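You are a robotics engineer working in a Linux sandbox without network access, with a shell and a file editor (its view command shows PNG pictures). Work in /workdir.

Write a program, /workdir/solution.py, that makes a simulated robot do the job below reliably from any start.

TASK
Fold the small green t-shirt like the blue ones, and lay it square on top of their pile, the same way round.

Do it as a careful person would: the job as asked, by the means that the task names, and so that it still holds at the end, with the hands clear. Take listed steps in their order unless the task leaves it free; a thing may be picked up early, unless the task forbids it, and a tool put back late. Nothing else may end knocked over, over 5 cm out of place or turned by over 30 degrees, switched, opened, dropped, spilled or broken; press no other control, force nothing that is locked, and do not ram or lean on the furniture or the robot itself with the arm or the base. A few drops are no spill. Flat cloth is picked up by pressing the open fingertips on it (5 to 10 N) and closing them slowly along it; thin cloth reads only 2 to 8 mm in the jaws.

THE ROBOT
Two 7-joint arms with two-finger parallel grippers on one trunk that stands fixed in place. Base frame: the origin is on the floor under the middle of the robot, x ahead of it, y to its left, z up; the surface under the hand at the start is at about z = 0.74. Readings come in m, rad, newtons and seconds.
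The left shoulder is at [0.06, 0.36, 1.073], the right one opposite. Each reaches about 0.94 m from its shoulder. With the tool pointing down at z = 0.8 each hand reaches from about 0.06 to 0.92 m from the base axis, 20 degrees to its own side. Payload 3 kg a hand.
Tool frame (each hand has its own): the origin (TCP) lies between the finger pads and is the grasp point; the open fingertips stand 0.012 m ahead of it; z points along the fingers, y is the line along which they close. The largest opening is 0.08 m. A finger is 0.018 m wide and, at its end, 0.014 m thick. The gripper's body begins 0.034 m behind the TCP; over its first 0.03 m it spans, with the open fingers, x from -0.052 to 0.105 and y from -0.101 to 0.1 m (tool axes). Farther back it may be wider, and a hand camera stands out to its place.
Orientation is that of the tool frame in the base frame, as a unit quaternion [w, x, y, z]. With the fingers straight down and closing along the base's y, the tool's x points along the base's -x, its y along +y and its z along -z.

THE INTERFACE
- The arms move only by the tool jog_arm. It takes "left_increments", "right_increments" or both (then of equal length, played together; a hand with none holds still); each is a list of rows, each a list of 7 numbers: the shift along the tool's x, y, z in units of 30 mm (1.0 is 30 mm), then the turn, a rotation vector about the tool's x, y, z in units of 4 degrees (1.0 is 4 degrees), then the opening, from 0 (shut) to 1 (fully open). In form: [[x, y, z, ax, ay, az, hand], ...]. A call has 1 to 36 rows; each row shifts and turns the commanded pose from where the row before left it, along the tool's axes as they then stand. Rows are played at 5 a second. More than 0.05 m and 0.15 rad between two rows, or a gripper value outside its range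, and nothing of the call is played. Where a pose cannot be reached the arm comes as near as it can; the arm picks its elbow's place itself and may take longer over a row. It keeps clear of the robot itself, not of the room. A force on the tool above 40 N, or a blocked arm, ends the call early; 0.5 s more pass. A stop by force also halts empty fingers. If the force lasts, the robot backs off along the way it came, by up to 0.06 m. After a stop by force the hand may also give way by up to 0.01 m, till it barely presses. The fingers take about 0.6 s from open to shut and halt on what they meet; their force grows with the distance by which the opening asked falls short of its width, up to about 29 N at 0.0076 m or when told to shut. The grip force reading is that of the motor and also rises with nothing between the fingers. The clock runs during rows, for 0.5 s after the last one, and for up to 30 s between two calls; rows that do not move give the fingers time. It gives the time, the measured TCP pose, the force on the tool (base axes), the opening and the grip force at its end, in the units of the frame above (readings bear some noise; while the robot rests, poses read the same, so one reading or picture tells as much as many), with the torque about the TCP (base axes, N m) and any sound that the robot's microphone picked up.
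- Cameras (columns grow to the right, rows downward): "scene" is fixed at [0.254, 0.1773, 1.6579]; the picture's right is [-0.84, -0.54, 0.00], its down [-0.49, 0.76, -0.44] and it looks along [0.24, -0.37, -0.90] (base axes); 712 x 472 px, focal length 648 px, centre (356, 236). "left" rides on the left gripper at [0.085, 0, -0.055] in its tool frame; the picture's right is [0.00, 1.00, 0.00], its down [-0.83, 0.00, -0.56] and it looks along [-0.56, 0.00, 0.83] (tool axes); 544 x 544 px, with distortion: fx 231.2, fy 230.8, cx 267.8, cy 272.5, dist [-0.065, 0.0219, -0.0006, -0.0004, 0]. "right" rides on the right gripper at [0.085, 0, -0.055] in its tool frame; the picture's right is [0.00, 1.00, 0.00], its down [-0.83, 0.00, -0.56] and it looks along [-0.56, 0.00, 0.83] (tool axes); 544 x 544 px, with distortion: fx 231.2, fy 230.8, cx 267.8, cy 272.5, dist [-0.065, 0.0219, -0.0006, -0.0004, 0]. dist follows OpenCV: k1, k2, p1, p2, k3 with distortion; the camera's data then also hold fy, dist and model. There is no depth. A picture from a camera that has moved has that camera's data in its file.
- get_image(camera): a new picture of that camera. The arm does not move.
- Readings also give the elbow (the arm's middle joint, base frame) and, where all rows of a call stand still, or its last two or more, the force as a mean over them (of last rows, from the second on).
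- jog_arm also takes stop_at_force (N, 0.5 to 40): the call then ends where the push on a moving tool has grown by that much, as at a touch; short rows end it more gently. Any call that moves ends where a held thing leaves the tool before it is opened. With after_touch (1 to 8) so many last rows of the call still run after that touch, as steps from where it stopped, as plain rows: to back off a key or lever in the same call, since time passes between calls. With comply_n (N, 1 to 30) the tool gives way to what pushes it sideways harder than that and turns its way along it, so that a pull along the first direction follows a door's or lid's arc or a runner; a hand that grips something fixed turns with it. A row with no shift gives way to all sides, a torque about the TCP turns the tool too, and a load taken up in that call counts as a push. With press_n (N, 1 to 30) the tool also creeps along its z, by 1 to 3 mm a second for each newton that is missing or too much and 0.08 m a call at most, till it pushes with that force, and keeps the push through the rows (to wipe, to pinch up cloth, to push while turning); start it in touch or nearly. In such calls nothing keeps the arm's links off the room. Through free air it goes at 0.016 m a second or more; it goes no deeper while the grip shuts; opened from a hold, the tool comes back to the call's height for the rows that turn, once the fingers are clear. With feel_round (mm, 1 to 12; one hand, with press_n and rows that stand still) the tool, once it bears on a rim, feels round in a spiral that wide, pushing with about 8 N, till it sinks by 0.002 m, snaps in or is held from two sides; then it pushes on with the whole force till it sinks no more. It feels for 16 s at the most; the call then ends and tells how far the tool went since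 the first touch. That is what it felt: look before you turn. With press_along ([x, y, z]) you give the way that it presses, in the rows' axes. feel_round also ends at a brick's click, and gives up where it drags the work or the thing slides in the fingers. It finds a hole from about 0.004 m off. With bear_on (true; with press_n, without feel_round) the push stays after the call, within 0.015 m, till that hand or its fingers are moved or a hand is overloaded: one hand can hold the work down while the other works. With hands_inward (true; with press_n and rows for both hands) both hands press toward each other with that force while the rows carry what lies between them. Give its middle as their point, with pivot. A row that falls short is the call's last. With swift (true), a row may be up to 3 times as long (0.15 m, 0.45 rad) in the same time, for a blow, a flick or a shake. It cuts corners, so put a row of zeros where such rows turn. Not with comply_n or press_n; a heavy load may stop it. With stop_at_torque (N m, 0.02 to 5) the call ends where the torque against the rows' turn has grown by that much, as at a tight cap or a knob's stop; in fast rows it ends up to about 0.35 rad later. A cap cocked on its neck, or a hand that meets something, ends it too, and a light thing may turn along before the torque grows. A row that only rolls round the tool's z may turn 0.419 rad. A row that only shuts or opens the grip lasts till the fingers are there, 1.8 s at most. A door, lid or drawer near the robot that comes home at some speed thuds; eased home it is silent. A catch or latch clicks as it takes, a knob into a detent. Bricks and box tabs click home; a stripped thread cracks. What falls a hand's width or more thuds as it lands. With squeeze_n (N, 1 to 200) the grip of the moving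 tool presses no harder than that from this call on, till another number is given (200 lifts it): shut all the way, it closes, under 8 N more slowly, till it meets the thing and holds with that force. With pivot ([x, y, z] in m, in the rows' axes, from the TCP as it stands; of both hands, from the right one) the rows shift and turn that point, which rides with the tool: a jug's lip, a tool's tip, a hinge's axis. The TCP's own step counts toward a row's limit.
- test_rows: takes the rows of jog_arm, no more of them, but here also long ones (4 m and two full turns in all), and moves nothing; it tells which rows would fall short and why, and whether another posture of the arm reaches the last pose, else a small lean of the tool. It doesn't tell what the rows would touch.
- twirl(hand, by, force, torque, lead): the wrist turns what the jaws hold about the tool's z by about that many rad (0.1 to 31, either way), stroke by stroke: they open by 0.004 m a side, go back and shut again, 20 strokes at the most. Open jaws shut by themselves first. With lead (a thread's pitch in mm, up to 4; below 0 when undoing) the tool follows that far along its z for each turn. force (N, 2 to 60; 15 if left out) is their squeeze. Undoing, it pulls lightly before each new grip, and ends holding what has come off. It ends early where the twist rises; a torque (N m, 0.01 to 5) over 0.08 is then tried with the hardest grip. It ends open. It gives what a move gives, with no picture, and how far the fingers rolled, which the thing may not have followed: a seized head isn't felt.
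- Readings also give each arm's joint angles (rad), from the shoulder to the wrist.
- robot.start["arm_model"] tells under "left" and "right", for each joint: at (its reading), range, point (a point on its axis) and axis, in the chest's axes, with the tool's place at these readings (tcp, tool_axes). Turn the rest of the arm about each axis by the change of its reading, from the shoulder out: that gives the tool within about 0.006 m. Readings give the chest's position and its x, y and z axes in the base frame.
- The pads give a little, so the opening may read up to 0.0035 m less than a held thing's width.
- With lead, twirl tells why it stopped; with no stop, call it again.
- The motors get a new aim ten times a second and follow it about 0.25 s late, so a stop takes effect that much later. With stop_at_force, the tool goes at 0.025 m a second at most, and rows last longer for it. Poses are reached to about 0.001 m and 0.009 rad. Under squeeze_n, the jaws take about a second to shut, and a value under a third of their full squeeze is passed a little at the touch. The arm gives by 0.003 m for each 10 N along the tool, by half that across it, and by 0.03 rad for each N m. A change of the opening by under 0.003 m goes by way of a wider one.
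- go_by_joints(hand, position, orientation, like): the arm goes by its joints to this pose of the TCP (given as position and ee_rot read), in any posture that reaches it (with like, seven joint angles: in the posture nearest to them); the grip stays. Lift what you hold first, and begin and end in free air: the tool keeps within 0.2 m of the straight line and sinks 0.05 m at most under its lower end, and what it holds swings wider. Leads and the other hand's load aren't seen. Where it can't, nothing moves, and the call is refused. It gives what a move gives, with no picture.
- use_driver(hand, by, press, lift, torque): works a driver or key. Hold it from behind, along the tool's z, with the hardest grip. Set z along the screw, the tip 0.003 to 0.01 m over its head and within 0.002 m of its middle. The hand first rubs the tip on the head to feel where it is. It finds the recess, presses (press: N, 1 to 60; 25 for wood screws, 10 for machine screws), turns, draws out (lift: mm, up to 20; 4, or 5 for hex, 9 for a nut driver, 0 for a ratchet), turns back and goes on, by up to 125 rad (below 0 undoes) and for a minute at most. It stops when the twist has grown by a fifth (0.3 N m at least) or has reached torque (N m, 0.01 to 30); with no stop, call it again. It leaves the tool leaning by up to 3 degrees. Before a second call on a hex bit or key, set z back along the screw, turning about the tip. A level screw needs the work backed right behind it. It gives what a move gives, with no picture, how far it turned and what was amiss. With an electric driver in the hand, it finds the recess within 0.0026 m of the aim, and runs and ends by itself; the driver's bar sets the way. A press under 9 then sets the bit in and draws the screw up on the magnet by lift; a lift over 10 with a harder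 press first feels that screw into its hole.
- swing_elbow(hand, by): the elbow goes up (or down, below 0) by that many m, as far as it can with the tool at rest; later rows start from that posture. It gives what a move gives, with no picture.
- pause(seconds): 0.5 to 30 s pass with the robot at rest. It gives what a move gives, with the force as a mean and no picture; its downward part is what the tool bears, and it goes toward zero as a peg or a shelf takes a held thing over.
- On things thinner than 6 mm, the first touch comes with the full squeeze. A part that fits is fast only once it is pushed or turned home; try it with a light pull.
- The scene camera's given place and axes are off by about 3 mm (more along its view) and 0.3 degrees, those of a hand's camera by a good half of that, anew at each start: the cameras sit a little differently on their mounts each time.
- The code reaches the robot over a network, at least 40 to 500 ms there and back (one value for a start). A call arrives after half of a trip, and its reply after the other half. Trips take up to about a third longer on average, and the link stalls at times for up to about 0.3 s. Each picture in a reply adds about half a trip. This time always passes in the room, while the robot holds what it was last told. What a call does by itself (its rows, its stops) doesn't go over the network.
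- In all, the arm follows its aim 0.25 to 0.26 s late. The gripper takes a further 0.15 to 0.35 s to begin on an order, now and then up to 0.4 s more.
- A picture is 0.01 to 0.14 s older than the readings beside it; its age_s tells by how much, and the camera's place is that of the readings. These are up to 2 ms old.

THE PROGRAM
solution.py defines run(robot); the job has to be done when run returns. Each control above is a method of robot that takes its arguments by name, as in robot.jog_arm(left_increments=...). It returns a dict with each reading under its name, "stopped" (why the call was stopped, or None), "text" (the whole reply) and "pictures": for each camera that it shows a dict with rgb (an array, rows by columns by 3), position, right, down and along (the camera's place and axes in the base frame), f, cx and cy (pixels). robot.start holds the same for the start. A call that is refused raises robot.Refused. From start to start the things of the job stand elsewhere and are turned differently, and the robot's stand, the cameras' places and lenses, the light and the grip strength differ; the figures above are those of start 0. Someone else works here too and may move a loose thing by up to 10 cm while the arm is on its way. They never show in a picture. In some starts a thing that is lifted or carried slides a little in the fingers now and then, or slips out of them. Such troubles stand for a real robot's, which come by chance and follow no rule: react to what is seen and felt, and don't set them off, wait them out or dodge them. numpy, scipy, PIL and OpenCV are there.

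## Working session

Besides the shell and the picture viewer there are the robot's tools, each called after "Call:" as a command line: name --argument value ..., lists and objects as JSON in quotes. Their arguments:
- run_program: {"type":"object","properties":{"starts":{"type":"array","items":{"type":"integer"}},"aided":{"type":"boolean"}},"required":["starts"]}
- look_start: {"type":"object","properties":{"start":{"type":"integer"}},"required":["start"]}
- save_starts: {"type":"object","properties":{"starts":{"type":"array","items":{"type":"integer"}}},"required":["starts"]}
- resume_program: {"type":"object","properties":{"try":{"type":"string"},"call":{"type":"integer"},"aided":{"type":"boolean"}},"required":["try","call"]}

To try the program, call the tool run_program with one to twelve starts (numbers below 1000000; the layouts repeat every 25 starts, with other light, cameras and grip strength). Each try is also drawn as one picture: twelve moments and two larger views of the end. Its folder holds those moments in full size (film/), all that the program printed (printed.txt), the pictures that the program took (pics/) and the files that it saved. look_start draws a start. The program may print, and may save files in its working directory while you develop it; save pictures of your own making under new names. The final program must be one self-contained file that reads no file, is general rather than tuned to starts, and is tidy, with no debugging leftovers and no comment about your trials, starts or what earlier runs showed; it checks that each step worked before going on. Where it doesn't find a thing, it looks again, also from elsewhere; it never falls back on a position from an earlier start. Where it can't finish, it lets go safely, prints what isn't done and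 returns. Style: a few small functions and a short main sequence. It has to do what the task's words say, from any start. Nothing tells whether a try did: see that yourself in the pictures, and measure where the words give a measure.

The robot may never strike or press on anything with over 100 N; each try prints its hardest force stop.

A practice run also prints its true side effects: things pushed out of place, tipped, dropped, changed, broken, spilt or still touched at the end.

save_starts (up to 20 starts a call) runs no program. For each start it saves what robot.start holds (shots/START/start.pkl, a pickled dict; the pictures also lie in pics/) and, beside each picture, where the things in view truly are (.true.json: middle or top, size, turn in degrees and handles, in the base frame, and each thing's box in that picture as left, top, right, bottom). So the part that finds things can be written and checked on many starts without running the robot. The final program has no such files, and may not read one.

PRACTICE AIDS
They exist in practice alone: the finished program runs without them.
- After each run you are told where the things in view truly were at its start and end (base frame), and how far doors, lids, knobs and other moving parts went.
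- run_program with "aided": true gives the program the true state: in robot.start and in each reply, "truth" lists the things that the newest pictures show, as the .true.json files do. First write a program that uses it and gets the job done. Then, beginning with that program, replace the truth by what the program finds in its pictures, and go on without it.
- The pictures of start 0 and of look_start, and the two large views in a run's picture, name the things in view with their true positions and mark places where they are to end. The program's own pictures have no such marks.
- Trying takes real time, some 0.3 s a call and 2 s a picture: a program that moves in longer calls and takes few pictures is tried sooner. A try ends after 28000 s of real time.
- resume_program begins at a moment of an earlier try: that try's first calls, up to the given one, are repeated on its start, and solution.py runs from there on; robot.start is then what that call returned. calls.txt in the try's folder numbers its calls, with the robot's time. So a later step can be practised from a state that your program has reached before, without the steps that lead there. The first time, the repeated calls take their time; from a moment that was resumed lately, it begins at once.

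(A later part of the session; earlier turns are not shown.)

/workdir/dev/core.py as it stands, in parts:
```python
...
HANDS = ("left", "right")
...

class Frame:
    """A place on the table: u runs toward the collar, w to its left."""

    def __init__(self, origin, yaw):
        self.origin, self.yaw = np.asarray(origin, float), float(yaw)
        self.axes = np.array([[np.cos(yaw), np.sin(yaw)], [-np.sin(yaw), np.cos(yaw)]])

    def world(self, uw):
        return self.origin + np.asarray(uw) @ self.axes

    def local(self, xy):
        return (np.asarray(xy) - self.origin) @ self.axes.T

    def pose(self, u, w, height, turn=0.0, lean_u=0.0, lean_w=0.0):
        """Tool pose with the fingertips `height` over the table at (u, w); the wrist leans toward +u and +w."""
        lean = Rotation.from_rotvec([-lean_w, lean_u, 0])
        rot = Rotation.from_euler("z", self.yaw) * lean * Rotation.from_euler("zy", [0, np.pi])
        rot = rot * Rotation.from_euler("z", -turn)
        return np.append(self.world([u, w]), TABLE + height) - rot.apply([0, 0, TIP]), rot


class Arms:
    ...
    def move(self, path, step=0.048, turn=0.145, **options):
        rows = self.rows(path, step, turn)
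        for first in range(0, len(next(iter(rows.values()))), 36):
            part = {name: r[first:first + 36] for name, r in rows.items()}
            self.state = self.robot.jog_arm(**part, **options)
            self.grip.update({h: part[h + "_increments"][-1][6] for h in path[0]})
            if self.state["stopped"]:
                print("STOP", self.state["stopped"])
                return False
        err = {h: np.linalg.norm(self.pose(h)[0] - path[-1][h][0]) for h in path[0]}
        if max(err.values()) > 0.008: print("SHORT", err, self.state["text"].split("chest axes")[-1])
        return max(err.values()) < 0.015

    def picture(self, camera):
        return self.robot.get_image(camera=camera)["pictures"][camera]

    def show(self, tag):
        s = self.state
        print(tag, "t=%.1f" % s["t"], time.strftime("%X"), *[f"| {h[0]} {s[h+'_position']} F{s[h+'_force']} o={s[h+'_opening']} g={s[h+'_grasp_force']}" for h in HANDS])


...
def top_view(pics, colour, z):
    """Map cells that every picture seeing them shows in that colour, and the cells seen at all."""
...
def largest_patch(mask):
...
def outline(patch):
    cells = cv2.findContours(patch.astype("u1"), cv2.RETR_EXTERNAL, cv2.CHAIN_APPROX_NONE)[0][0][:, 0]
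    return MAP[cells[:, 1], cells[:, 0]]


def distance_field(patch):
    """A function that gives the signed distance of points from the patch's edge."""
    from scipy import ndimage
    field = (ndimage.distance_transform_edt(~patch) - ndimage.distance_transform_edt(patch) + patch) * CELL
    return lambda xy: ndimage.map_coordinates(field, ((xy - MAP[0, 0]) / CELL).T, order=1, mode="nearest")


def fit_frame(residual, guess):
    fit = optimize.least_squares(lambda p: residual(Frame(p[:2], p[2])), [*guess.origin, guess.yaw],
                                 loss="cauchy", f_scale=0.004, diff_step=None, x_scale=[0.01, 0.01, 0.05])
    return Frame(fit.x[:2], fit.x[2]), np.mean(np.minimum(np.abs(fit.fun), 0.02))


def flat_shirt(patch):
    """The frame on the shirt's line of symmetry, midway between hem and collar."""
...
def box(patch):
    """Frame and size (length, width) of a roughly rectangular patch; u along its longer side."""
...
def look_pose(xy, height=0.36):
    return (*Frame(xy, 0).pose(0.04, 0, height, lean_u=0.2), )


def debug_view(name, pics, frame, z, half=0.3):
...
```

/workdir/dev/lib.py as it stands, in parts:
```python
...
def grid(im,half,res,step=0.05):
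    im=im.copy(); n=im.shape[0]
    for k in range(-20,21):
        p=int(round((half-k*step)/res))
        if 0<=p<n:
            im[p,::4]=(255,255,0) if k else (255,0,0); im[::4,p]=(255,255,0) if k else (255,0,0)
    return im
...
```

View /workdir/dev/a.png

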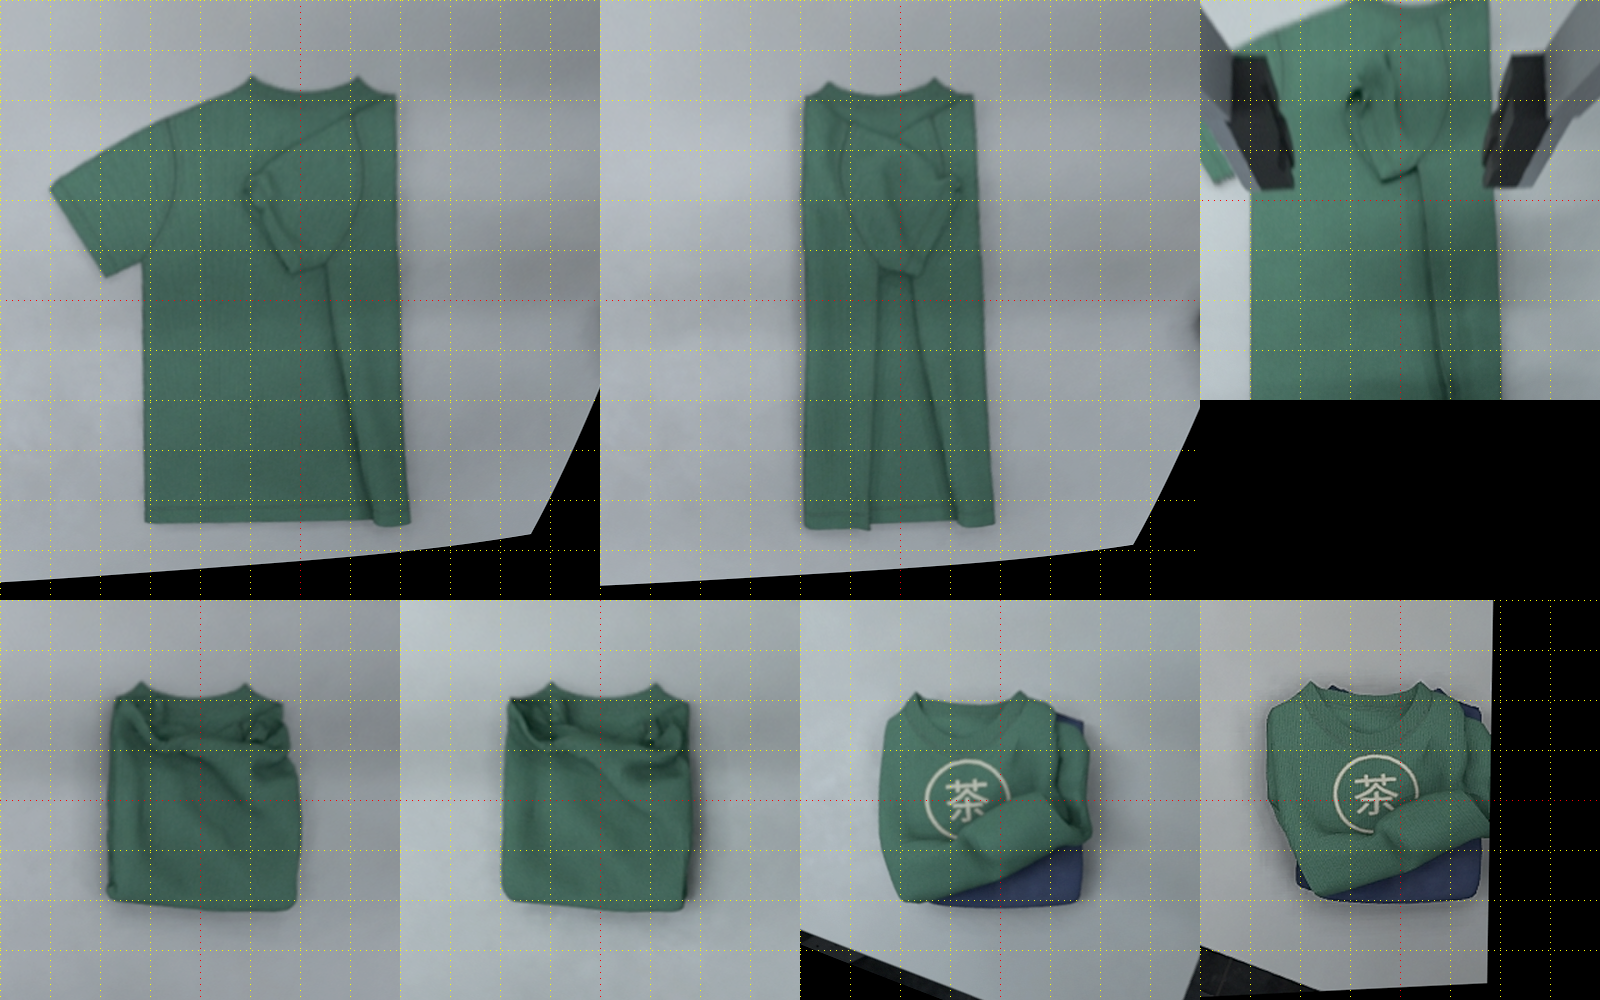

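View /workdir/dev/b.png

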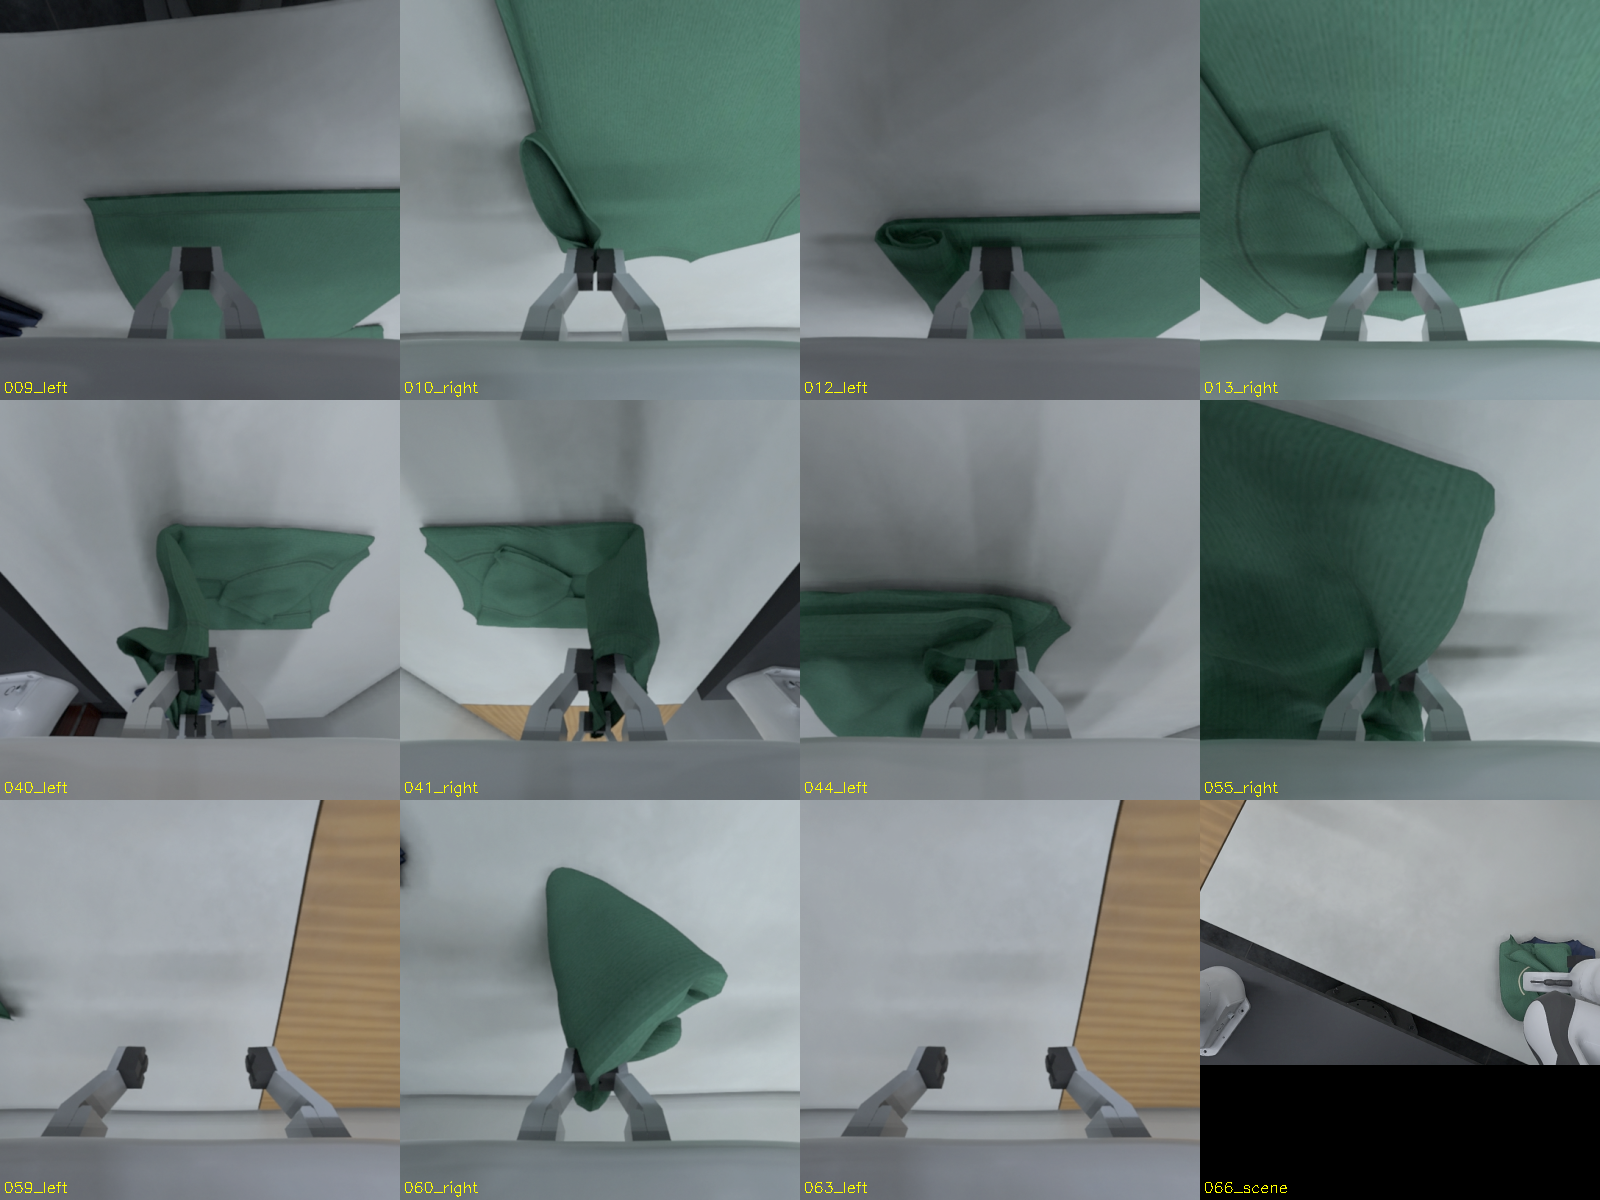

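```bash
cd /workdir; python3 - <<'E'
s=open('dev/core.py').read()
s=s.replace('''class Frame:''','''def log(*words):
    with open("log.txt", "a") as f: print(*[np.round(w, 4) if isinstance(w, (float, np.ndarray)) else w for w in words], file=f)


def variant(run):
    import os
    for k in range(100):
        try:
            os.close(os.open(f"/tmp/var_{run}_{k}", os.O_CREAT | os.O_EXCL)); return k
        except FileExistsError: pass


class Frame:''',1)
s=s.replace('print("STOP", self.state["stopped"])','log("STOP", self.state["stopped"])')
s=s.replace('''print("SHORT", err, self.state["text"].split("chest axes")[-1])''','''log("SHORT", {h: round(float(e), 3) for h, e in err.items()}, [l for l in self.state["text"].split("\\n") if "short" in l or "row" in l])''')
s=s.replace('print(tag, "t=','log(tag, "t=')
open('dev/core.py','w').write(s)
E
cat > dev/e4.py <<'E'
class Grip:
    def __init__(s,frame,edge,inward,bite,opening,turn=0.0,lean_u=0.0,lean_w=0.0):
        s.frame,s.edge,s.inward,s.bite,s.opening,s.turn,s.lean=frame,np.array(edge,float),np.array(inward,float),bite,opening,turn,np.array([lean_u,lean_w])
    def pose(s,along,height,tilt=0.0):
        return s.frame.pose(*(s.edge+along*s.inward),height,s.turn,*(s.lean+tilt*s.inward))
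def pinch(a,grips,via,slide,floor=0.003,force=7):
    ok=a.move(via+[{h:(*g.pose(g.bite-g.opening/2,z),g.opening) for h,g in grips.items()} for z in(0.07,floor+0.003)]); a.show('over')
    if not ok: raise SystemExit
    n=6; path=[]
    for k in range(-3,n+2):
        stop={}
        for h,g in grips.items():
            p,r=a.pose(h)
            stop[h]=(p+np.append(g.inward@g.frame.axes,0)*slide*(g.opening/2-0.002)*np.clip((k+0.5)/n,0,1)+[0,0,-0.0002*(k+4)],r,g.opening*(1-np.clip((k+1)/n,0,1)))
        path.append(stop)
    a.move(path,press_n=force); a.show('pinched')
    for h in grips: a.picture(h)
def fold(a,grips,spans,land,slide,rel,k=0.8):
    x0={h:g.bite-(1-slide)*g.opening/2 for h,g in grips.items()}
    up,tilt,over={0:(0,0,0),1:(0.025,0,0.0),2:(0.025,0.6,0.0)}[rel]
    def at(th):
        return {h:g.pose(x0[h]+spans[h]*(1-np.cos(th))/2,0.003+(land[h]+up)*th/np.pi+k*spans[h]/2*np.sin(th)*(1-0.3*(up>0)*th/np.pi),tilt*th/np.pi) for h,g in grips.items()}
    N=12
    ok=a.move([at(np.pi*i/N) for i in range(1,N+1)],step=0.035); a.show('down')
    for h in HANDS: a.picture(h)
    end=lambda d,z,o:{h:(*g.pose(x0[h]+spans[h]+d,0.003+land[h]+up+z,tilt),o) for h,g in grips.items()}
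    if rel==0: path=[end(0.001,0,0.05),end(0.002,0,0.05),end(0.004,0,0.05),end(0.006,0.0,0.05),end(0.008,0.02,0.05),end(0.01,0.1,0.05)]
    else: path=[end(0.002,0,0.05),end(0.006,0,0.05),end(0.012,0.002,0.05),end(0.02,0.006,0.05),end(0.03,0.02,0.05),end(0.04,0.07,0.05)]
    a.move(path); a.show('released')
def look(a,c,via=[],z=0.743):
    ok=a.move(via+[{'left':(*look_pose(c+[0,0.15]),0.06),'right':(*look_pose(c-[0,0.15]),0.06)}]); a.show('look')
    if not ok: raise SystemExit
    pics=[a.picture(h) for h in HANDS]
    return pics,largest_patch(top_view(pics,'green',z)[0])
def run(robot):
  try:
    V=variant('e4a'); log('VARIANT',V)
    a=Arms(robot)
    c=np.array(robot.start['truth'][0]['centre'][:2])
    pics,patch=look(a,c); f,e=flat_shirt(patch); T=f.local(outline(patch))
    hem=T[:,0].min(); half=np.abs(T[(T[:,0]>hem+0.02)&(T[:,0]<hem+0.12),1]).mean()+0.002
    tip=np.abs(T[np.abs(T[:,1])>np.abs(T[:,1]).max()-0.005]).mean(0)
    opening,lap,slide=[(0.025,0.004,1),(0.02,0.006,0),(0.033,-0.006,0),(0.03,0.004,0)][V%4]; rel=V//4
    for s,near,far in((-1,'left','right'),(1,'right','left')):
        su=tip[0]-0.01
        sw=np.abs(T[np.abs(T[:,0]-su)<0.003,1]).max()
        grips={near:Grip(f,(hem+0.025,s*half),(0,-s),opening+lap,opening),far:Grip(f,(su,s*sw),(0,-s),opening+lap,opening)}
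        spans={h:2*(abs(g.edge[1])-g.bite)-0.185 for h,g in grips.items()}
        via=[{near:f.pose(hem+0.025,-s*0.08,0.22),far:f.pose(su,s*0.2,0.22)}]
        pinch(a,grips,via,slide)
        fold(a,grips,spans,{near:0.008,far:0.01+0.004*(s>0)},slide,rel)
        pics,patch=look(a,f.origin,[{near:f.pose(hem+0.025,-s*0.15,0.18),far:f.pose(su,s*0.13,0.18)}]); D=distance_field(patch)
        keep=T[((T[:,1]>-0.05) if s<0 else (np.abs(T[:,1])<0.06))][::3]
        f2,e=fit_frame(lambda q:D(q.world(keep)),f); log('moved',f.local(f2.origin),np.degrees(f2.yaw-f.yaw),e)
        debug_view(f'side{s}',pics,f2,0.748)
        P=f2.local(outline(patch)); log('edge',*[(s*P[np.abs(P[:,0]-u)<0.01,1]).max() for u in(-0.2,0,0.17)])
        f=f2
    log([t for t in robot.get_image(camera='scene')['truth'] if 'green' in t['name']])
  except SystemExit: pass
E
cat dev/core.py dev/e4.py > solution.py
```

```text
(no output)
```

Call:
run_program --starts '[0,1,2,6,9,11,13,14,17,18,21,22]' --aided true

```text
start 0: the program ran to its end; ended at 49 s after 26 calls; force stops 0; side effects: none; picture: runs/007_start0/film.png
truly, at the start (base frame, m): small green t-shirt middle [0.496, 0.048, 0.742]; folded blue t-shirt middle [0.419, -0.398, 0.771], turned -115.0 degrees; folded blue t-shirt middle [0.428, -0.394, 0.75], turned -118.0 degrees
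truly, at the end (base frame, m): small green t-shirt middle [0.492, 0.046, 0.747]

start 1: the program ran to its end; ended at 59 s after 26 calls; force stops 0; side effects: none; picture: runs/007_start1/film.png
truly, at the start (base frame, m): small green t-shirt middle [0.511, 0.053, 0.742]; folded blue t-shirt middle [0.537, -0.328, 0.771], turned -115.0 degrees; folded blue t-shirt middle [0.546, -0.324, 0.75], turned -117.0 degrees
truly, at the end (base frame, m): small green t-shirt middle [0.508, 0.08, 0.745]; folded blue t-shirt middle [0.537, -0.328, 0.771], turned -115.0 degrees; folded blue t-shirt middle [0.546, -0.324, 0.75], turned -117.0 degrees

start 2: the program ran to its end; ended at 36 s after 26 calls; force stops 0; side effects: none; picture: runs/007_start2/film.png
truly, at the start (base frame, m): small green t-shirt middle [0.542, 0.006, 0.742]; folded blue t-shirt middle [0.433, -0.423, 0.771], turned -69.0 degrees; folded blue t-shirt middle [0.441, -0.414, 0.75], turned -71.0 degrees
truly, at the end (base frame, m): small green t-shirt middle [0.542, 0.036, 0.745]

start 6: the program ran to its end; ended at 52 s after 26 calls; force stops 0; side effects: none; picture: runs/007_start6/film.png
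truly, at the start (base frame, m): small green t-shirt middle [0.509, 0.071, 0.742]; folded blue t-shirt middle [0.538, -0.318, 0.771], turned -81.0 degrees; folded blue t-shirt middle [0.549, -0.306, 0.75], turned -83.0 degrees
truly, at the end (base frame, m): small green t-shirt middle [0.505, 0.077, 0.748]; folded blue t-shirt middle [0.538, -0.318, 0.771], turned -81.0 degrees; folded blue t-shirt middle [0.549, -0.306, 0.75], turned -83.0 degrees

start 9: the program ran to its end; ended at 25 s after 12 calls; force stops 0; side effects: none; picture: runs/007_start9/film.png
truly, at the start (base frame, m): small green t-shirt middle [0.476, 0.037, 0.742]; folded blue t-shirt middle [0.456, -0.378, 0.771], turned -81.0 degrees; folded blue t-shirt middle [0.468, -0.367, 0.75], turned -84.0 degrees
truly, at the end (base frame, m): small green t-shirt middle [0.473, 0.064, 0.745]; folded blue t-shirt middle [0.456, -0.378, 0.771], turned -81.0 degrees; folded blue t-shirt middle [0.468, -0.367, 0.75], turned -84.0 degrees

start 11: the program ran to its end; ended at 43 s after 26 calls; force stops 0; side effects: none; picture: runs/007_start11/film.png
truly, at the start (base frame, m): small green t-shirt middle [0.544, -0.025, 0.742]; folded blue t-shirt middle [0.533, -0.491, 0.771], turned -96.0 degrees; folded blue t-shirt middle [0.543, -0.493, 0.75], turned -98.0 degrees
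truly, at the end (base frame, m): small green t-shirt middle [0.538, -0.021, 0.748]

start 13: the program ran to its end; ended at 44 s after 26 calls; force stops 0; side effects: none; picture: runs/007_start13/film.png
truly, at the start (base frame, m): small green t-shirt middle [0.502, 0.004, 0.742]; folded blue t-shirt middle [0.521, -0.428, 0.771], turned -104.0 degrees; folded blue t-shirt middle [0.531, -0.428, 0.75], turned -107.0 degrees
truly, at the end (base frame, m): small green t-shirt middle [0.501, 0.004, 0.742]; folded blue t-shirt middle [0.521, -0.428, 0.771], turned -104.0 degrees; folded blue t-shirt middle [0.531, -0.428, 0.75], turned -107.0 degrees

start 14: the program ran to its end; ended at 46 s after 26 calls; force stops 0; side effects: none; picture: runs/007_start14/film.png
truly, at the start (base frame, m): small green t-shirt middle [0.485, 0.0, 0.742]; folded blue t-shirt middle [0.483, -0.433, 0.771], turned -117.0 degrees; folded blue t-shirt middle [0.491, -0.429, 0.75], turned -120.0 degrees
truly, at the end (base frame, m): small green t-shirt middle [0.479, 0.0, 0.747]; folded blue t-shirt middle [0.483, -0.433, 0.771], turned -117.0 degrees; folded blue t-shirt middle [0.491, -0.429, 0.75], turned -120.0 degrees

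start 17: the program ran to its end; ended at 53 s after 26 calls; force stops 0; side effects: none; picture: runs/007_start17/film.png
truly, at the start (base frame, m): small green t-shirt middle [0.527, 0.028, 0.742]; folded blue t-shirt middle [0.442, -0.496, 0.771], turned -91.0 degrees; folded blue t-shirt middle [0.452, -0.494, 0.75], turned -93.0 degrees
truly, at the end (base frame, m): small green t-shirt middle [0.526, 0.028, 0.742]

start 18: the program ran to its end; ended at 39 s after 26 calls; force stops 0; side effects: none; picture: runs/007_start18/film.png
truly, at the start (base frame, m): small green t-shirt middle [0.486, 0.041, 0.742]; folded blue t-shirt middle [0.421, -0.458, 0.771], turned -112.0 degrees; folded blue t-shirt middle [0.431, -0.454, 0.75], turned -114.0 degrees
truly, at the end (base frame, m): small green t-shirt middle [0.477, 0.043, 0.749]

start 21: the program ran to its end; ended at 52 s after 26 calls; force stops 0; side effects: none; picture: runs/007_start21/film.png
truly, at the start (base frame, m): small green t-shirt middle [0.469, 0.032, 0.742]; folded blue t-shirt middle [0.554, -0.42, 0.771], turned -58.0 degrees; folded blue t-shirt middle [0.559, -0.415, 0.75], turned -60.0 degrees
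truly, at the end (base frame, m): small green t-shirt middle [0.464, 0.028, 0.747]; folded blue t-shirt middle [0.554, -0.42, 0.771], turned -58.0 degrees

start 22: the program ran to its end; ended at 51 s after 26 calls; force stops 0; side effects: none; picture: runs/007_start22/film.png
truly, at the start (base frame, m): small green t-shirt middle [0.536, 0.025, 0.742]; folded blue t-shirt middle [0.491, -0.508, 0.771], turned -91.0 degrees; folded blue t-shirt middle [0.501, -0.506, 0.75], turned -94.0 degrees
truly, at the end (base frame, m): small green t-shirt middle [0.533, 0.021, 0.748]
```

```bash
cd /workdir; cat > dev/sum.py <<'E'
import sys,glob,re
run=sys.argv[1]; out=[]
for d in glob.glob(f'runs/{run}_*'):
    try: L=open(d+'/log.txt').read().split('\n')
    except: print(d,'no log'); continue
    v=int(L[0].split()[1]) if L[0].startswith('VARIANT') else int(d.split('start')[-1]); s=f'V{v} {d[5:]} '
    ts=re.findall(r't=([\d.]+) (\S+)','\n'.join(L)); s+=f'[{ts[0][1][:5]}-{ts[-1][1][:5]} {ts[-1][0]}s]'
    for l in L[1:]:
        w=l.split(' ')[0]
        if w in('pinched','down','hang','laid'): s+=f' {w[0]}:'+'/'.join('%.1f(%.0f)'%(1000*float(o),float(g)) for o,g in re.findall(r'o=(\S+) g=(\S+)',l) if float(o)<0.02)
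        elif ' t=' not in l and l: s+=' |'+l[:int(sys.argv[2]) if len(sys.argv)>2 else 110]
    out.append((v,s))
for v,s in sorted(out): print(s)
E
python3 dev/sum.py 007 60
```

```text
V0 007_start18 [18:24-18:41 37.6s] p:2.2(26)/1.9(18) d:2.2(26)/1.9(18) |moved [-0.003  -0.0067] -0.0705 0.001 |edge 0.0919 0.0844 0.0812 p:1.1(40)/2.2(6) d:0.8(40)/2.1(5) |moved [-0.0033  0.0052] 1.4625 0.0021 |edge 0.1019 0.0905 0.0852 |[{'name': 'small green t-shirt', 'centre': [0.477, 0.043, 0.
V1 007_start17 [18:24-18:34 50.1s] p:0.0(25)/0.4(25) d:0.0(25)/0.4(25) |moved [-0.0008 -0.0104] 0.2267 0.0008 |edge 0.1615 0.1637 0.1826 p:0.2(25)/0.0(25) d:0.2(25)/0.0(25) |moved [-0.0006  0.004 ] 1.16 0.0011 |edge 0.173 0.1698 0.1903 |[{'name': 'small green t-shirt', 'centre': [0.526, 0.028, 0.
V2 007_start21 [18:24-18:39 51.1s] p:2.5(30)/1.8(30) d:2.1(30)/1.8(30) |moved [-0.0031 -0.0151] 0.199 0.0009 |edge 0.0968 0.0892 0.0876 p:2.4(30)/4.9(4) d:2.4(30)/2.8(30) |moved [-0.0019  0.0101] 0.5418 0.0014 |edge 0.1019 0.0929 0.0852 |[{'name': 'small green t-shirt', 'centre': [0.464, 0.028, 0.
V3 007_start22 [18:24-18:42 49.1s] p:3.7(33)/2.4(7) d:3.8(33)/2.4(7) |moved [-0.0013 -0.0136] 0.3517 0.0008 |edge 0.0963 0.092 0.0882 p:4.6(5)/4.7(9) d:4.4(4)/4.7(10) |moved [-0.0016  0.005 ] 0.7225 0.0015 |edge 0.1046 0.092 0.0852 |[{'name': 'small green t-shirt', 'centre': [0.533, 0.021, 0.
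V4 007_start2 [18:24-18:34 35.0s] p:3.3(14)/2.3(4) d:3.0(15)/2.4(4) |moved [-0.0022 -0.0053] -0.7555 0.0008 |edge 0.0895 0.089 0.0849 p:0.1(9)/4.0(8) |STOP stopped in row 3 (left hand): the held thing left the t d:0.1(10)/4.1(9) |moved [0.    0.006] 0.3477 0.0015 |edge 0.149 0.1598 0.1797 |[{'name': 'small green t-shirt', 'centre': [0.542, 0.036, 0.
V5 007_start13 [18:25-18:32 43.0s] p:0.0(26)/0.1(26) d:0.0(26)/0.1(27) |moved [-0.0019 -0.0098] 0.6129 0.0009 |edge 0.1597 0.1615 0.1745 p:0.1(26)/0.0(26) d:0.1(26)/0.0(27) |moved [0.0012 0.0029] 1.0986 0.0015 |edge 0.1711 0.1677 0.189 |[{'name': 'small green t-shirt', 'centre': [0.501, 0.004, 0.
V6 007_start0 [18:25-18:38 47.3s] p:2.5(29)/2.6(29) d:2.5(29)/2.6(28) |moved [-0.0017 -0.0137] 0.2625 0.0007 |edge 0.0871 0.0851 0.0846 p:3.0(29)/5.1(4) d:3.0(29)/5.1(4) |moved [-0.0019  0.0043] 1.4321 0.0015 |edge 0.0982 0.0912 0.084 |[{'name': 'small green t-shirt', 'centre': [0.492, 0.046, 0.
V7 007_start6 [18:25-18:40 49.5s] p:4.1(26)/2.9(26) d:4.1(26)/3.1(26) |moved [-0.0001 -0.0127] 0.0037 0.0009 |edge 0.0813 0.0808 0.0753 p:2.0(26)/2.2(26) d:1.7(26)/2.1(26) |moved [-0.0046  0.0167] 0.8643 0.0016 |edge 0.0793 0.0828 0.0857 |[{'name': 'small green t-shirt', 'centre': [0.505, 0.077, 0.
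V8 007_start9 [18:25-18:35 25.1s] p:3.8(9)/2.1(9) d:3.7(8)/1.6(8) |SHORT {'left': 0.306, 'right': 0.187} ['left hand out of rea
V9 007_start1 [18:25-18:39 56.3s] p:0.0(25)/1.3(32) d:0.0(25)/0.9(32) |SHORT {'left': 0.067, 'right': 0.071} ['right hand out of re |moved [-0.0023 -0.0102] 0.5338 0.0007 |edge 0.102 0.0895 0.0857 p:0.0(25)/0.0(25) d:0.0(25)/0.0(25) |moved [-0.0011  0.0095] -0.6846 0.002 |edge 0.1587 0.1635 0.1768 |[{'name': 'small green t-shirt', 'centre': [0.508, 0.08, 0.7
V10 007_start14 [18:25-18:38 44.7s] p:2.6(26)/2.9(27) d:2.4(27)/2.5(27) |moved [-0.003  -0.0141] 0.4423 0.0008 |edge 0.0944 0.0921 0.0885 p:1.9(27)/5.7(3) d:1.5(27)/2.5(28) |moved [-0.0023  0.0053] 1.3804 0.0015 |edge 0.1103 0.1013 0.0911 |[{'name': 'small green t-shirt', 'centre': [0.479, 0.0, 0.74
V11 007_start11 [18:25-18:39 42.4s] p:4.9(5)/2.1(33) d:4.8(4)/2.0(33) |moved [-0.0025 -0.0131] 0.1622 0.0007 |edge 0.082 0.0801 0.0783 p:2.2(33)/2.6(33) d:1.8(33)/2.8(33) |SHORT {'right': 0.067, 'left': 0.074} ['left hand out of rea |moved [-0.0027  0.0117] 0.48 0.001 |edge 0.09 0.0935 0.0891 |[{'name': 'small green t-shirt', 'centre': [0.538, -0.021, 0
```

```bash
cd /workdir; cat > dev/grid.py <<'E'
import sys,glob,cv2,numpy as np,os
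# grid.py run name x0 x1 y0 y1 cols scale
run,name=sys.argv[1:3]; x0,x1,y0,y1,cols=map(int,sys.argv[3:8]); k=float(sys.argv[8]); out=[]
for d in glob.glob(f'runs/{run}_*'):
    L=open(d+'/log.txt').readline(); v=int(L.split()[1]) if L.startswith('VARIANT') else int(d.split('start')[-1])
    row=[]
    for n in name.split(','):
        im=cv2.imread(f'{d}/{n}.png'); row.append(np.zeros((y1-y0,x1-x0,3),'u1') if im is None else im[y0:y1,x0:x1])
    im=cv2.resize(np.hstack(row),None,fx=k,fy=k,interpolation=cv2.INTER_AREA); cv2.putText(im,(f'V{v} ' if L.startswith('VAR') else '')+d.split('start')[-1],(3,16),0,0.55,(0,0,255),2); out.append((v,im))
ims=[im for v,im in sorted(out,key=lambda t:t[0])]
while len(ims)%cols: ims.append(ims[0]*0)
cv2.imwrite('dev/a.png',np.vstack([np.hstack(ims[i:i+cols]) for i in range(0,len(ims),cols)]))
E
python3 dev/grid.py 007 side1 180 420 60 550 6 1.0; grep -h SHORT runs/007_start{9,1,11}/log.txt; grep -h "'name'" runs/007_start{6,11}/log.txt; grep " t=" runs/007_start6/log.txt | cut -c1-30 | tr '\n' ' '
```

```text
SHORT {'left': 0.306, 'right': 0.187} ['left hand out of reach, approached as far as the arm can: row 5 (row 5: joint 5, 6 at its end (1 is at the shoulder); short by 0.032 m and 0.105 rad)']
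SHORT {'left': 0.067, 'right': 0.071} ['right hand out of reach, approached as far as the arm can: row 4 (row 4: the arm is stretched; short by 0.006 m and 0.0 rad)']
SHORT {'right': 0.067, 'left': 0.074} ['left hand out of reach, approached as far as the arm can: row 4 (row 4: the arm is stretched; short by 0.01 m and 0.0 rad)']
[{'name': 'small green t-shirt', 'centre': [0.505, 0.077, 0.748], 'corners': [[0.278, 0.159, 0.748], [0.274, -0.006, 0.742], [0.707, 0.0, 0.743], [0.703, 0.154, 0.743]], 'top_z': 0.789}]
[{'name': 'small green t-shirt', 'centre': [0.538, -0.021, 0.748], 'corners': [[0.305, 0.051, 0.751], [0.314, -0.122, 0.754], [0.742, -0.094, 0.747], [0.728, 0.074, 0.751]], 'top_z': 0.777}]
look t=1.7 18:25:04 | l [0.553 over t=7.6 18:25:22 | l [0.296 pinched t=12.2 18:27:27 | l [0 down t=17.1 18:30:35 | l [0.30 released t=21.1 18:32:57 | l [ look t=25.3 18:33:04 | l [0.53 over t=31.8 18:33:46 | l [0.60 pinched t=36.8 18:36:16 | l [0 down t=42.3 18:39:29 | l [0.59 released t=46.0 18:40:44 | l [ look t=49.5 18:40:50 | l [0.54 [ WARN:0@0.051] global loadsave.cpp:275 findDecoder imread_('runs/007_start9/side1.png'): can't open/read file: check file path/integrity
```

View /workdir/dev/a.png

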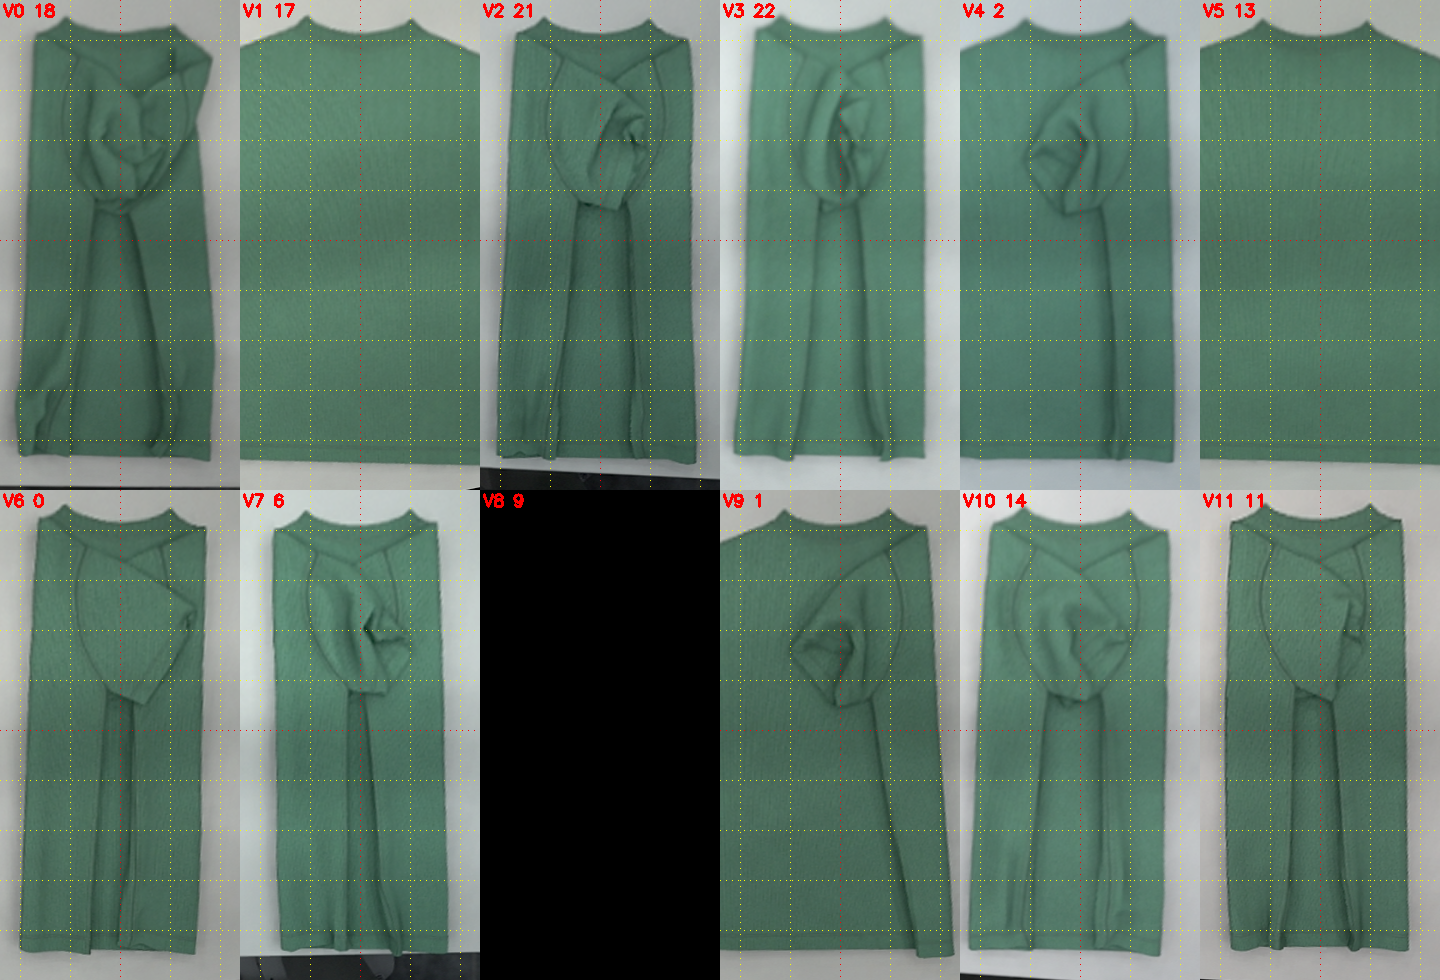

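```bash
cd /workdir; cat > dev/common.py <<'E'
class Grip:
    def __init__(s,frame,edge,inward,bite,gap=0.006,turn=0.0,lean_u=0.0,lean_w=0.0):
        s.frame,s.edge,s.inward,s.bite,s.opening,s.turn,s.lean=frame,np.array(edge,float),np.array(inward,float),bite,bite+gap,turn,np.array([lean_u,lean_w])
        s.mid=bite-s.opening/2
    def pose(s,along,height,tilt=0.0):
        return s.frame.pose(*(s.edge+along*s.inward),height,s.turn,*(s.lean+tilt*s.inward))
def pinch(a,grips,via,slide=0,floor=0.003,force=7,single=False):
    ok=a.move(via+[{h:(*g.pose(g.mid,z),g.opening) for h,g in grips.items()} for z in(0.07,floor+0.003)]); a.show('over')
    if not ok: raise SystemExit
    n=1 if single else 5; path=[]
    for k in range(-3,n+(0 if single else 2)):
        stop={}
        for h,g in grips.items():
            p,r=a.pose(h)
            stop[h]=(p+np.append(g.inward@g.frame.axes,0)*slide*(g.opening/2-0.002)*np.clip((k+0.5)/n,0,1)+[0,0,-0.0002*(k+4)*(not single)],r,g.opening*(1-np.clip((k+1)/n,0,1)))
        path.append(stop)
    a.move(path,press_n=force,**({'squeeze_n':25} if single else {})); a.show('pinched')
def release(a,poses,opening,on,rise=0.0):
    a.move([{h:(*p(0,0),opening) for h,p in poses.items()}]+[{h:p(d,z) for h,p in poses.items()} for d,z in((0.25*on,0),(0.5*on,0.3*rise),(on,rise),(on+0.005,0.08))]); a.show('released')
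def fold(a,grips,spans,land,rel,k=0.8):
    up,opening,on,rise=rel
    def at(th):
        return {h:g.pose(g.mid+spans[h]*(1-np.cos(th))/2,0.003+(land[h]+up)*th/np.pi+k*spans[h]/2*np.sin(th)*(1-0.3*th/np.pi)) for h,g in grips.items()}
    N=12
    ok=a.move([at(np.pi*i/N) for i in range(1,N+1)],step=0.045); a.show('down')
    if not ok: raise SystemExit
    release(a,{h:(lambda d,z,g=g,h=h:g.pose(g.mid+spans[h]+d,0.003+land[h]+up+z)) for h,g in grips.items()},opening,on,rise)
def look(a,c,via=[],z=0.743):
    ok=a.move(via+[{'left':(*look_pose(c+[0,0.15]),0.06),'right':(*look_pose(c-[0,0.15]),0.06)}]); a.show('look')
    if not ok: raise SystemExit
    pics=[a.picture(h) for h in HANDS]
    return pics,largest_patch(top_view(pics,'green',z)[0])
def truth(a):
    t=[t for t in a.robot.get_image(camera='right')['truth'] if 'green' in t['name']]
    if t: log('top_z',t[0]['top_z'],t[0]['centre'][2])
def true_pile(robot):
    pile=max([t for t in robot.start['truth'] if 'blue' in t['name']],key=lambda t:t['centre'][2]); return Frame(pile['centre'][:2],np.radians(pile['yaw']+90))
def sides(a,rel,single=False,bite=0.027):
    c=np.array(a.robot.start['truth'][0]['centre'][:2])
    pics,patch=look(a,c); f,e=flat_shirt(patch); T=f.local(outline(patch))
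    hem=T[:,0].min(); half=np.abs(T[(T[:,0]>hem+0.02)&(T[:,0]<hem+0.12),1]).mean()+0.002
    tip=np.abs(T[np.abs(T[:,1])>np.abs(T[:,1]).max()-0.005]).mean(0)
    for s,near,far in((-1,'left','right'),(1,'right','left')):
        su=tip[0]-0.01
        sw=np.abs(T[np.abs(T[:,0]-su)<0.003,1]).max()
        grips={near:Grip(f,(hem+0.025,s*half),(0,-s),bite),far:Grip(f,(su,s*sw),(0,-s),bite)}
        spans={h:2*(abs(g.edge[1])-g.bite)-(0.185 if s<0 else 0.179)+0.004*(h==near) for h,g in grips.items()}
        pinch(a,grips,[{near:f.pose(hem+0.025,-s*0.08,0.22),far:f.pose(su,s*0.2,0.22)}],single=single)
        fold(a,grips,spans,{near:0.008,far:0.01+0.004*(s>0)},rel)
        pics,patch=look(a,f.origin,[{near:f.pose(hem+0.025,-s*0.15,0.18),far:f.pose(su,s*0.13,0.18)}]); D=distance_field(patch)
        keep=T[((T[:,1]>-0.05) if s<0 else (np.abs(T[:,1])<0.06))][::3]
        f,e=fit_frame(lambda q:D(q.world(keep)),f)
        debug_view(f'side{s}',pics,f,0.748)
    f,L,W=box(patch); log('strip',L,W); truth(a)
    return f,L,W
def halve(a,f,L,rel,single=False,bite=0.03):
    grips={'left':Grip(f,(-L/2,0.055),(1,0),bite,0.006,-np.pi/2,0,0.1),'right':Grip(f,(-L/2,-0.055),(1,0),bite,0.006,np.pi/2,0,-0.1)}
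    pinch(a,grips,[],0,0.008,single=single)
    fold(a,grips,{h:L-0.015-2*bite for h in HANDS},{h:0.016 for h in HANDS},rel)
    pics,patch=look(a,f.world([0.1,0]),[],0.752); p,L,W=box(patch); log('packet',L,W); truth(a)
    debug_view('packet',pics,p,0.755,0.15)
    return p,L,W
E
cat > dev/e5.py <<'E'
def carry(a,p,L,W,pile,kind,bite,slide,tilt):
    d=np.array([L,W])/np.hypot(L,W)
    e,n,D={'side':((0,W/2),(0,-1),W),'fold':((-L/2,0),(1,0),L),'closed':((-L/2+0.006,W/2-0.006),(d[0],-d[1]),np.hypot(L,W)-0.02),'open':((L/2-0.028,W/2-0.004),(-d[0],-d[1]),np.hypot(L,W)-0.035)}[kind]
    y1=p.yaw+np.arctan2(n[1],n[0]); y2=pile.yaw-np.pi-np.arctan2(n[1],n[0])
    if kind=='open': y2=pile.yaw-np.arctan2(d[1],d[0])
    F1=Frame(p.world(e),y1); F2=Frame(pile.world([e[0],-e[1]]),y2); T=np.pi/2
    g=Grip(F1,(0,0),(1,0),bite,0.012,T)
    spy=Frame(p.origin+[-0.1,0.3],0).pose(0,0,0.17,-np.pi/2,0,0.35)
    pinch(a,{'right':g},[],slide,0.02,9) if not a.move([{'left':spy,'right':g.pose(g.mid,0.15)}]) is None else 0
    a.picture('right')
    r=D-bite; x0=g.mid+slide*g.opening/2; top=0.042
    a.move([{'right':F1.pose(x0+0.9*r*(1-np.cos(t)),0,0.005+r*np.sin(t),T)} for t in np.linspace(0,np.pi/2,8)[1:]]+([{'right':F1.pose(x0+0.9*r,0,r+0.06,T)}] if kind!='side' else []),step=0.035); a.show('hang')
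    for c in('left','right'): a.picture(c)
    h0=r-0.03; S=F2.world([-D-0.04,0]); A=F1.world([x0+0.9*r,0])
    if kind=='side': path=[{'right':F2.pose(-D-0.04,0,top+h0-0.01,T)}]
    else: path=[{'right':Frame(A+(S-A)*k,y1+(y2-y1)*k).pose(0,0,r+0.06,T)} for k in(0.25,0.5,0.75,1)]+[{'right':F2.pose(-D-0.04,0,top+h0,T)}]
    if not a.move(path,step=0.04): raise SystemExit
    a.picture('right')
    hs=np.linspace(h0,0.025,8)
    path=[{'right':F2.pose(-D+r*(1-(h/r)**1.4)+0.012*(h0-h)/h0,0,top+h,T,tilt*(h0-h)/(h0-0.025))} for h in hs]
    a.move(path,step=0.03); a.show('laid'); a.picture('right')
    xe=-D+r*(1-(0.025/r)**1.4)+0.012*(h0-0.025)/h0
    release(a,{'right':lambda d,z:F2.pose(xe+d,0,top+0.025+z,T,tilt)},0.04,0.04,0.015)
    a.move([{'right':(*look_pose(pile.origin,0.3),0.06)}]); a.show('done')
    debug_view('final',[a.picture('right')],pile,0.795,0.15); truth(a)
def run(robot):
  try:
    V=variant('e5a'); log('VARIANT',V)
    a=Arms(robot)
    rel=[(0.025,0.05,0.035,0.015),(0.015,0.012,0.05,0.0),(0.03,0.02,0.05,0.0)][V%3]
    single=V%4==3
    f,L,W=sides(a,rel,single)
    p,L,W=halve(a,f,L,rel,single)
    kind,bite,tilt=[('side',0.035,0.6),('side',0.055,0.6),('fold',0.03,0.2),('fold',0.05,0.2),('closed',0.045,0.2),('open',0.055,0.6)][V//2]
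    carry(a,p,L,W,true_pile(robot),kind,bite,V%2,tilt)
  except SystemExit: pass
E
cat dev/core.py dev/common.py dev/e5.py > solution.py
```

```text
(no output)
```

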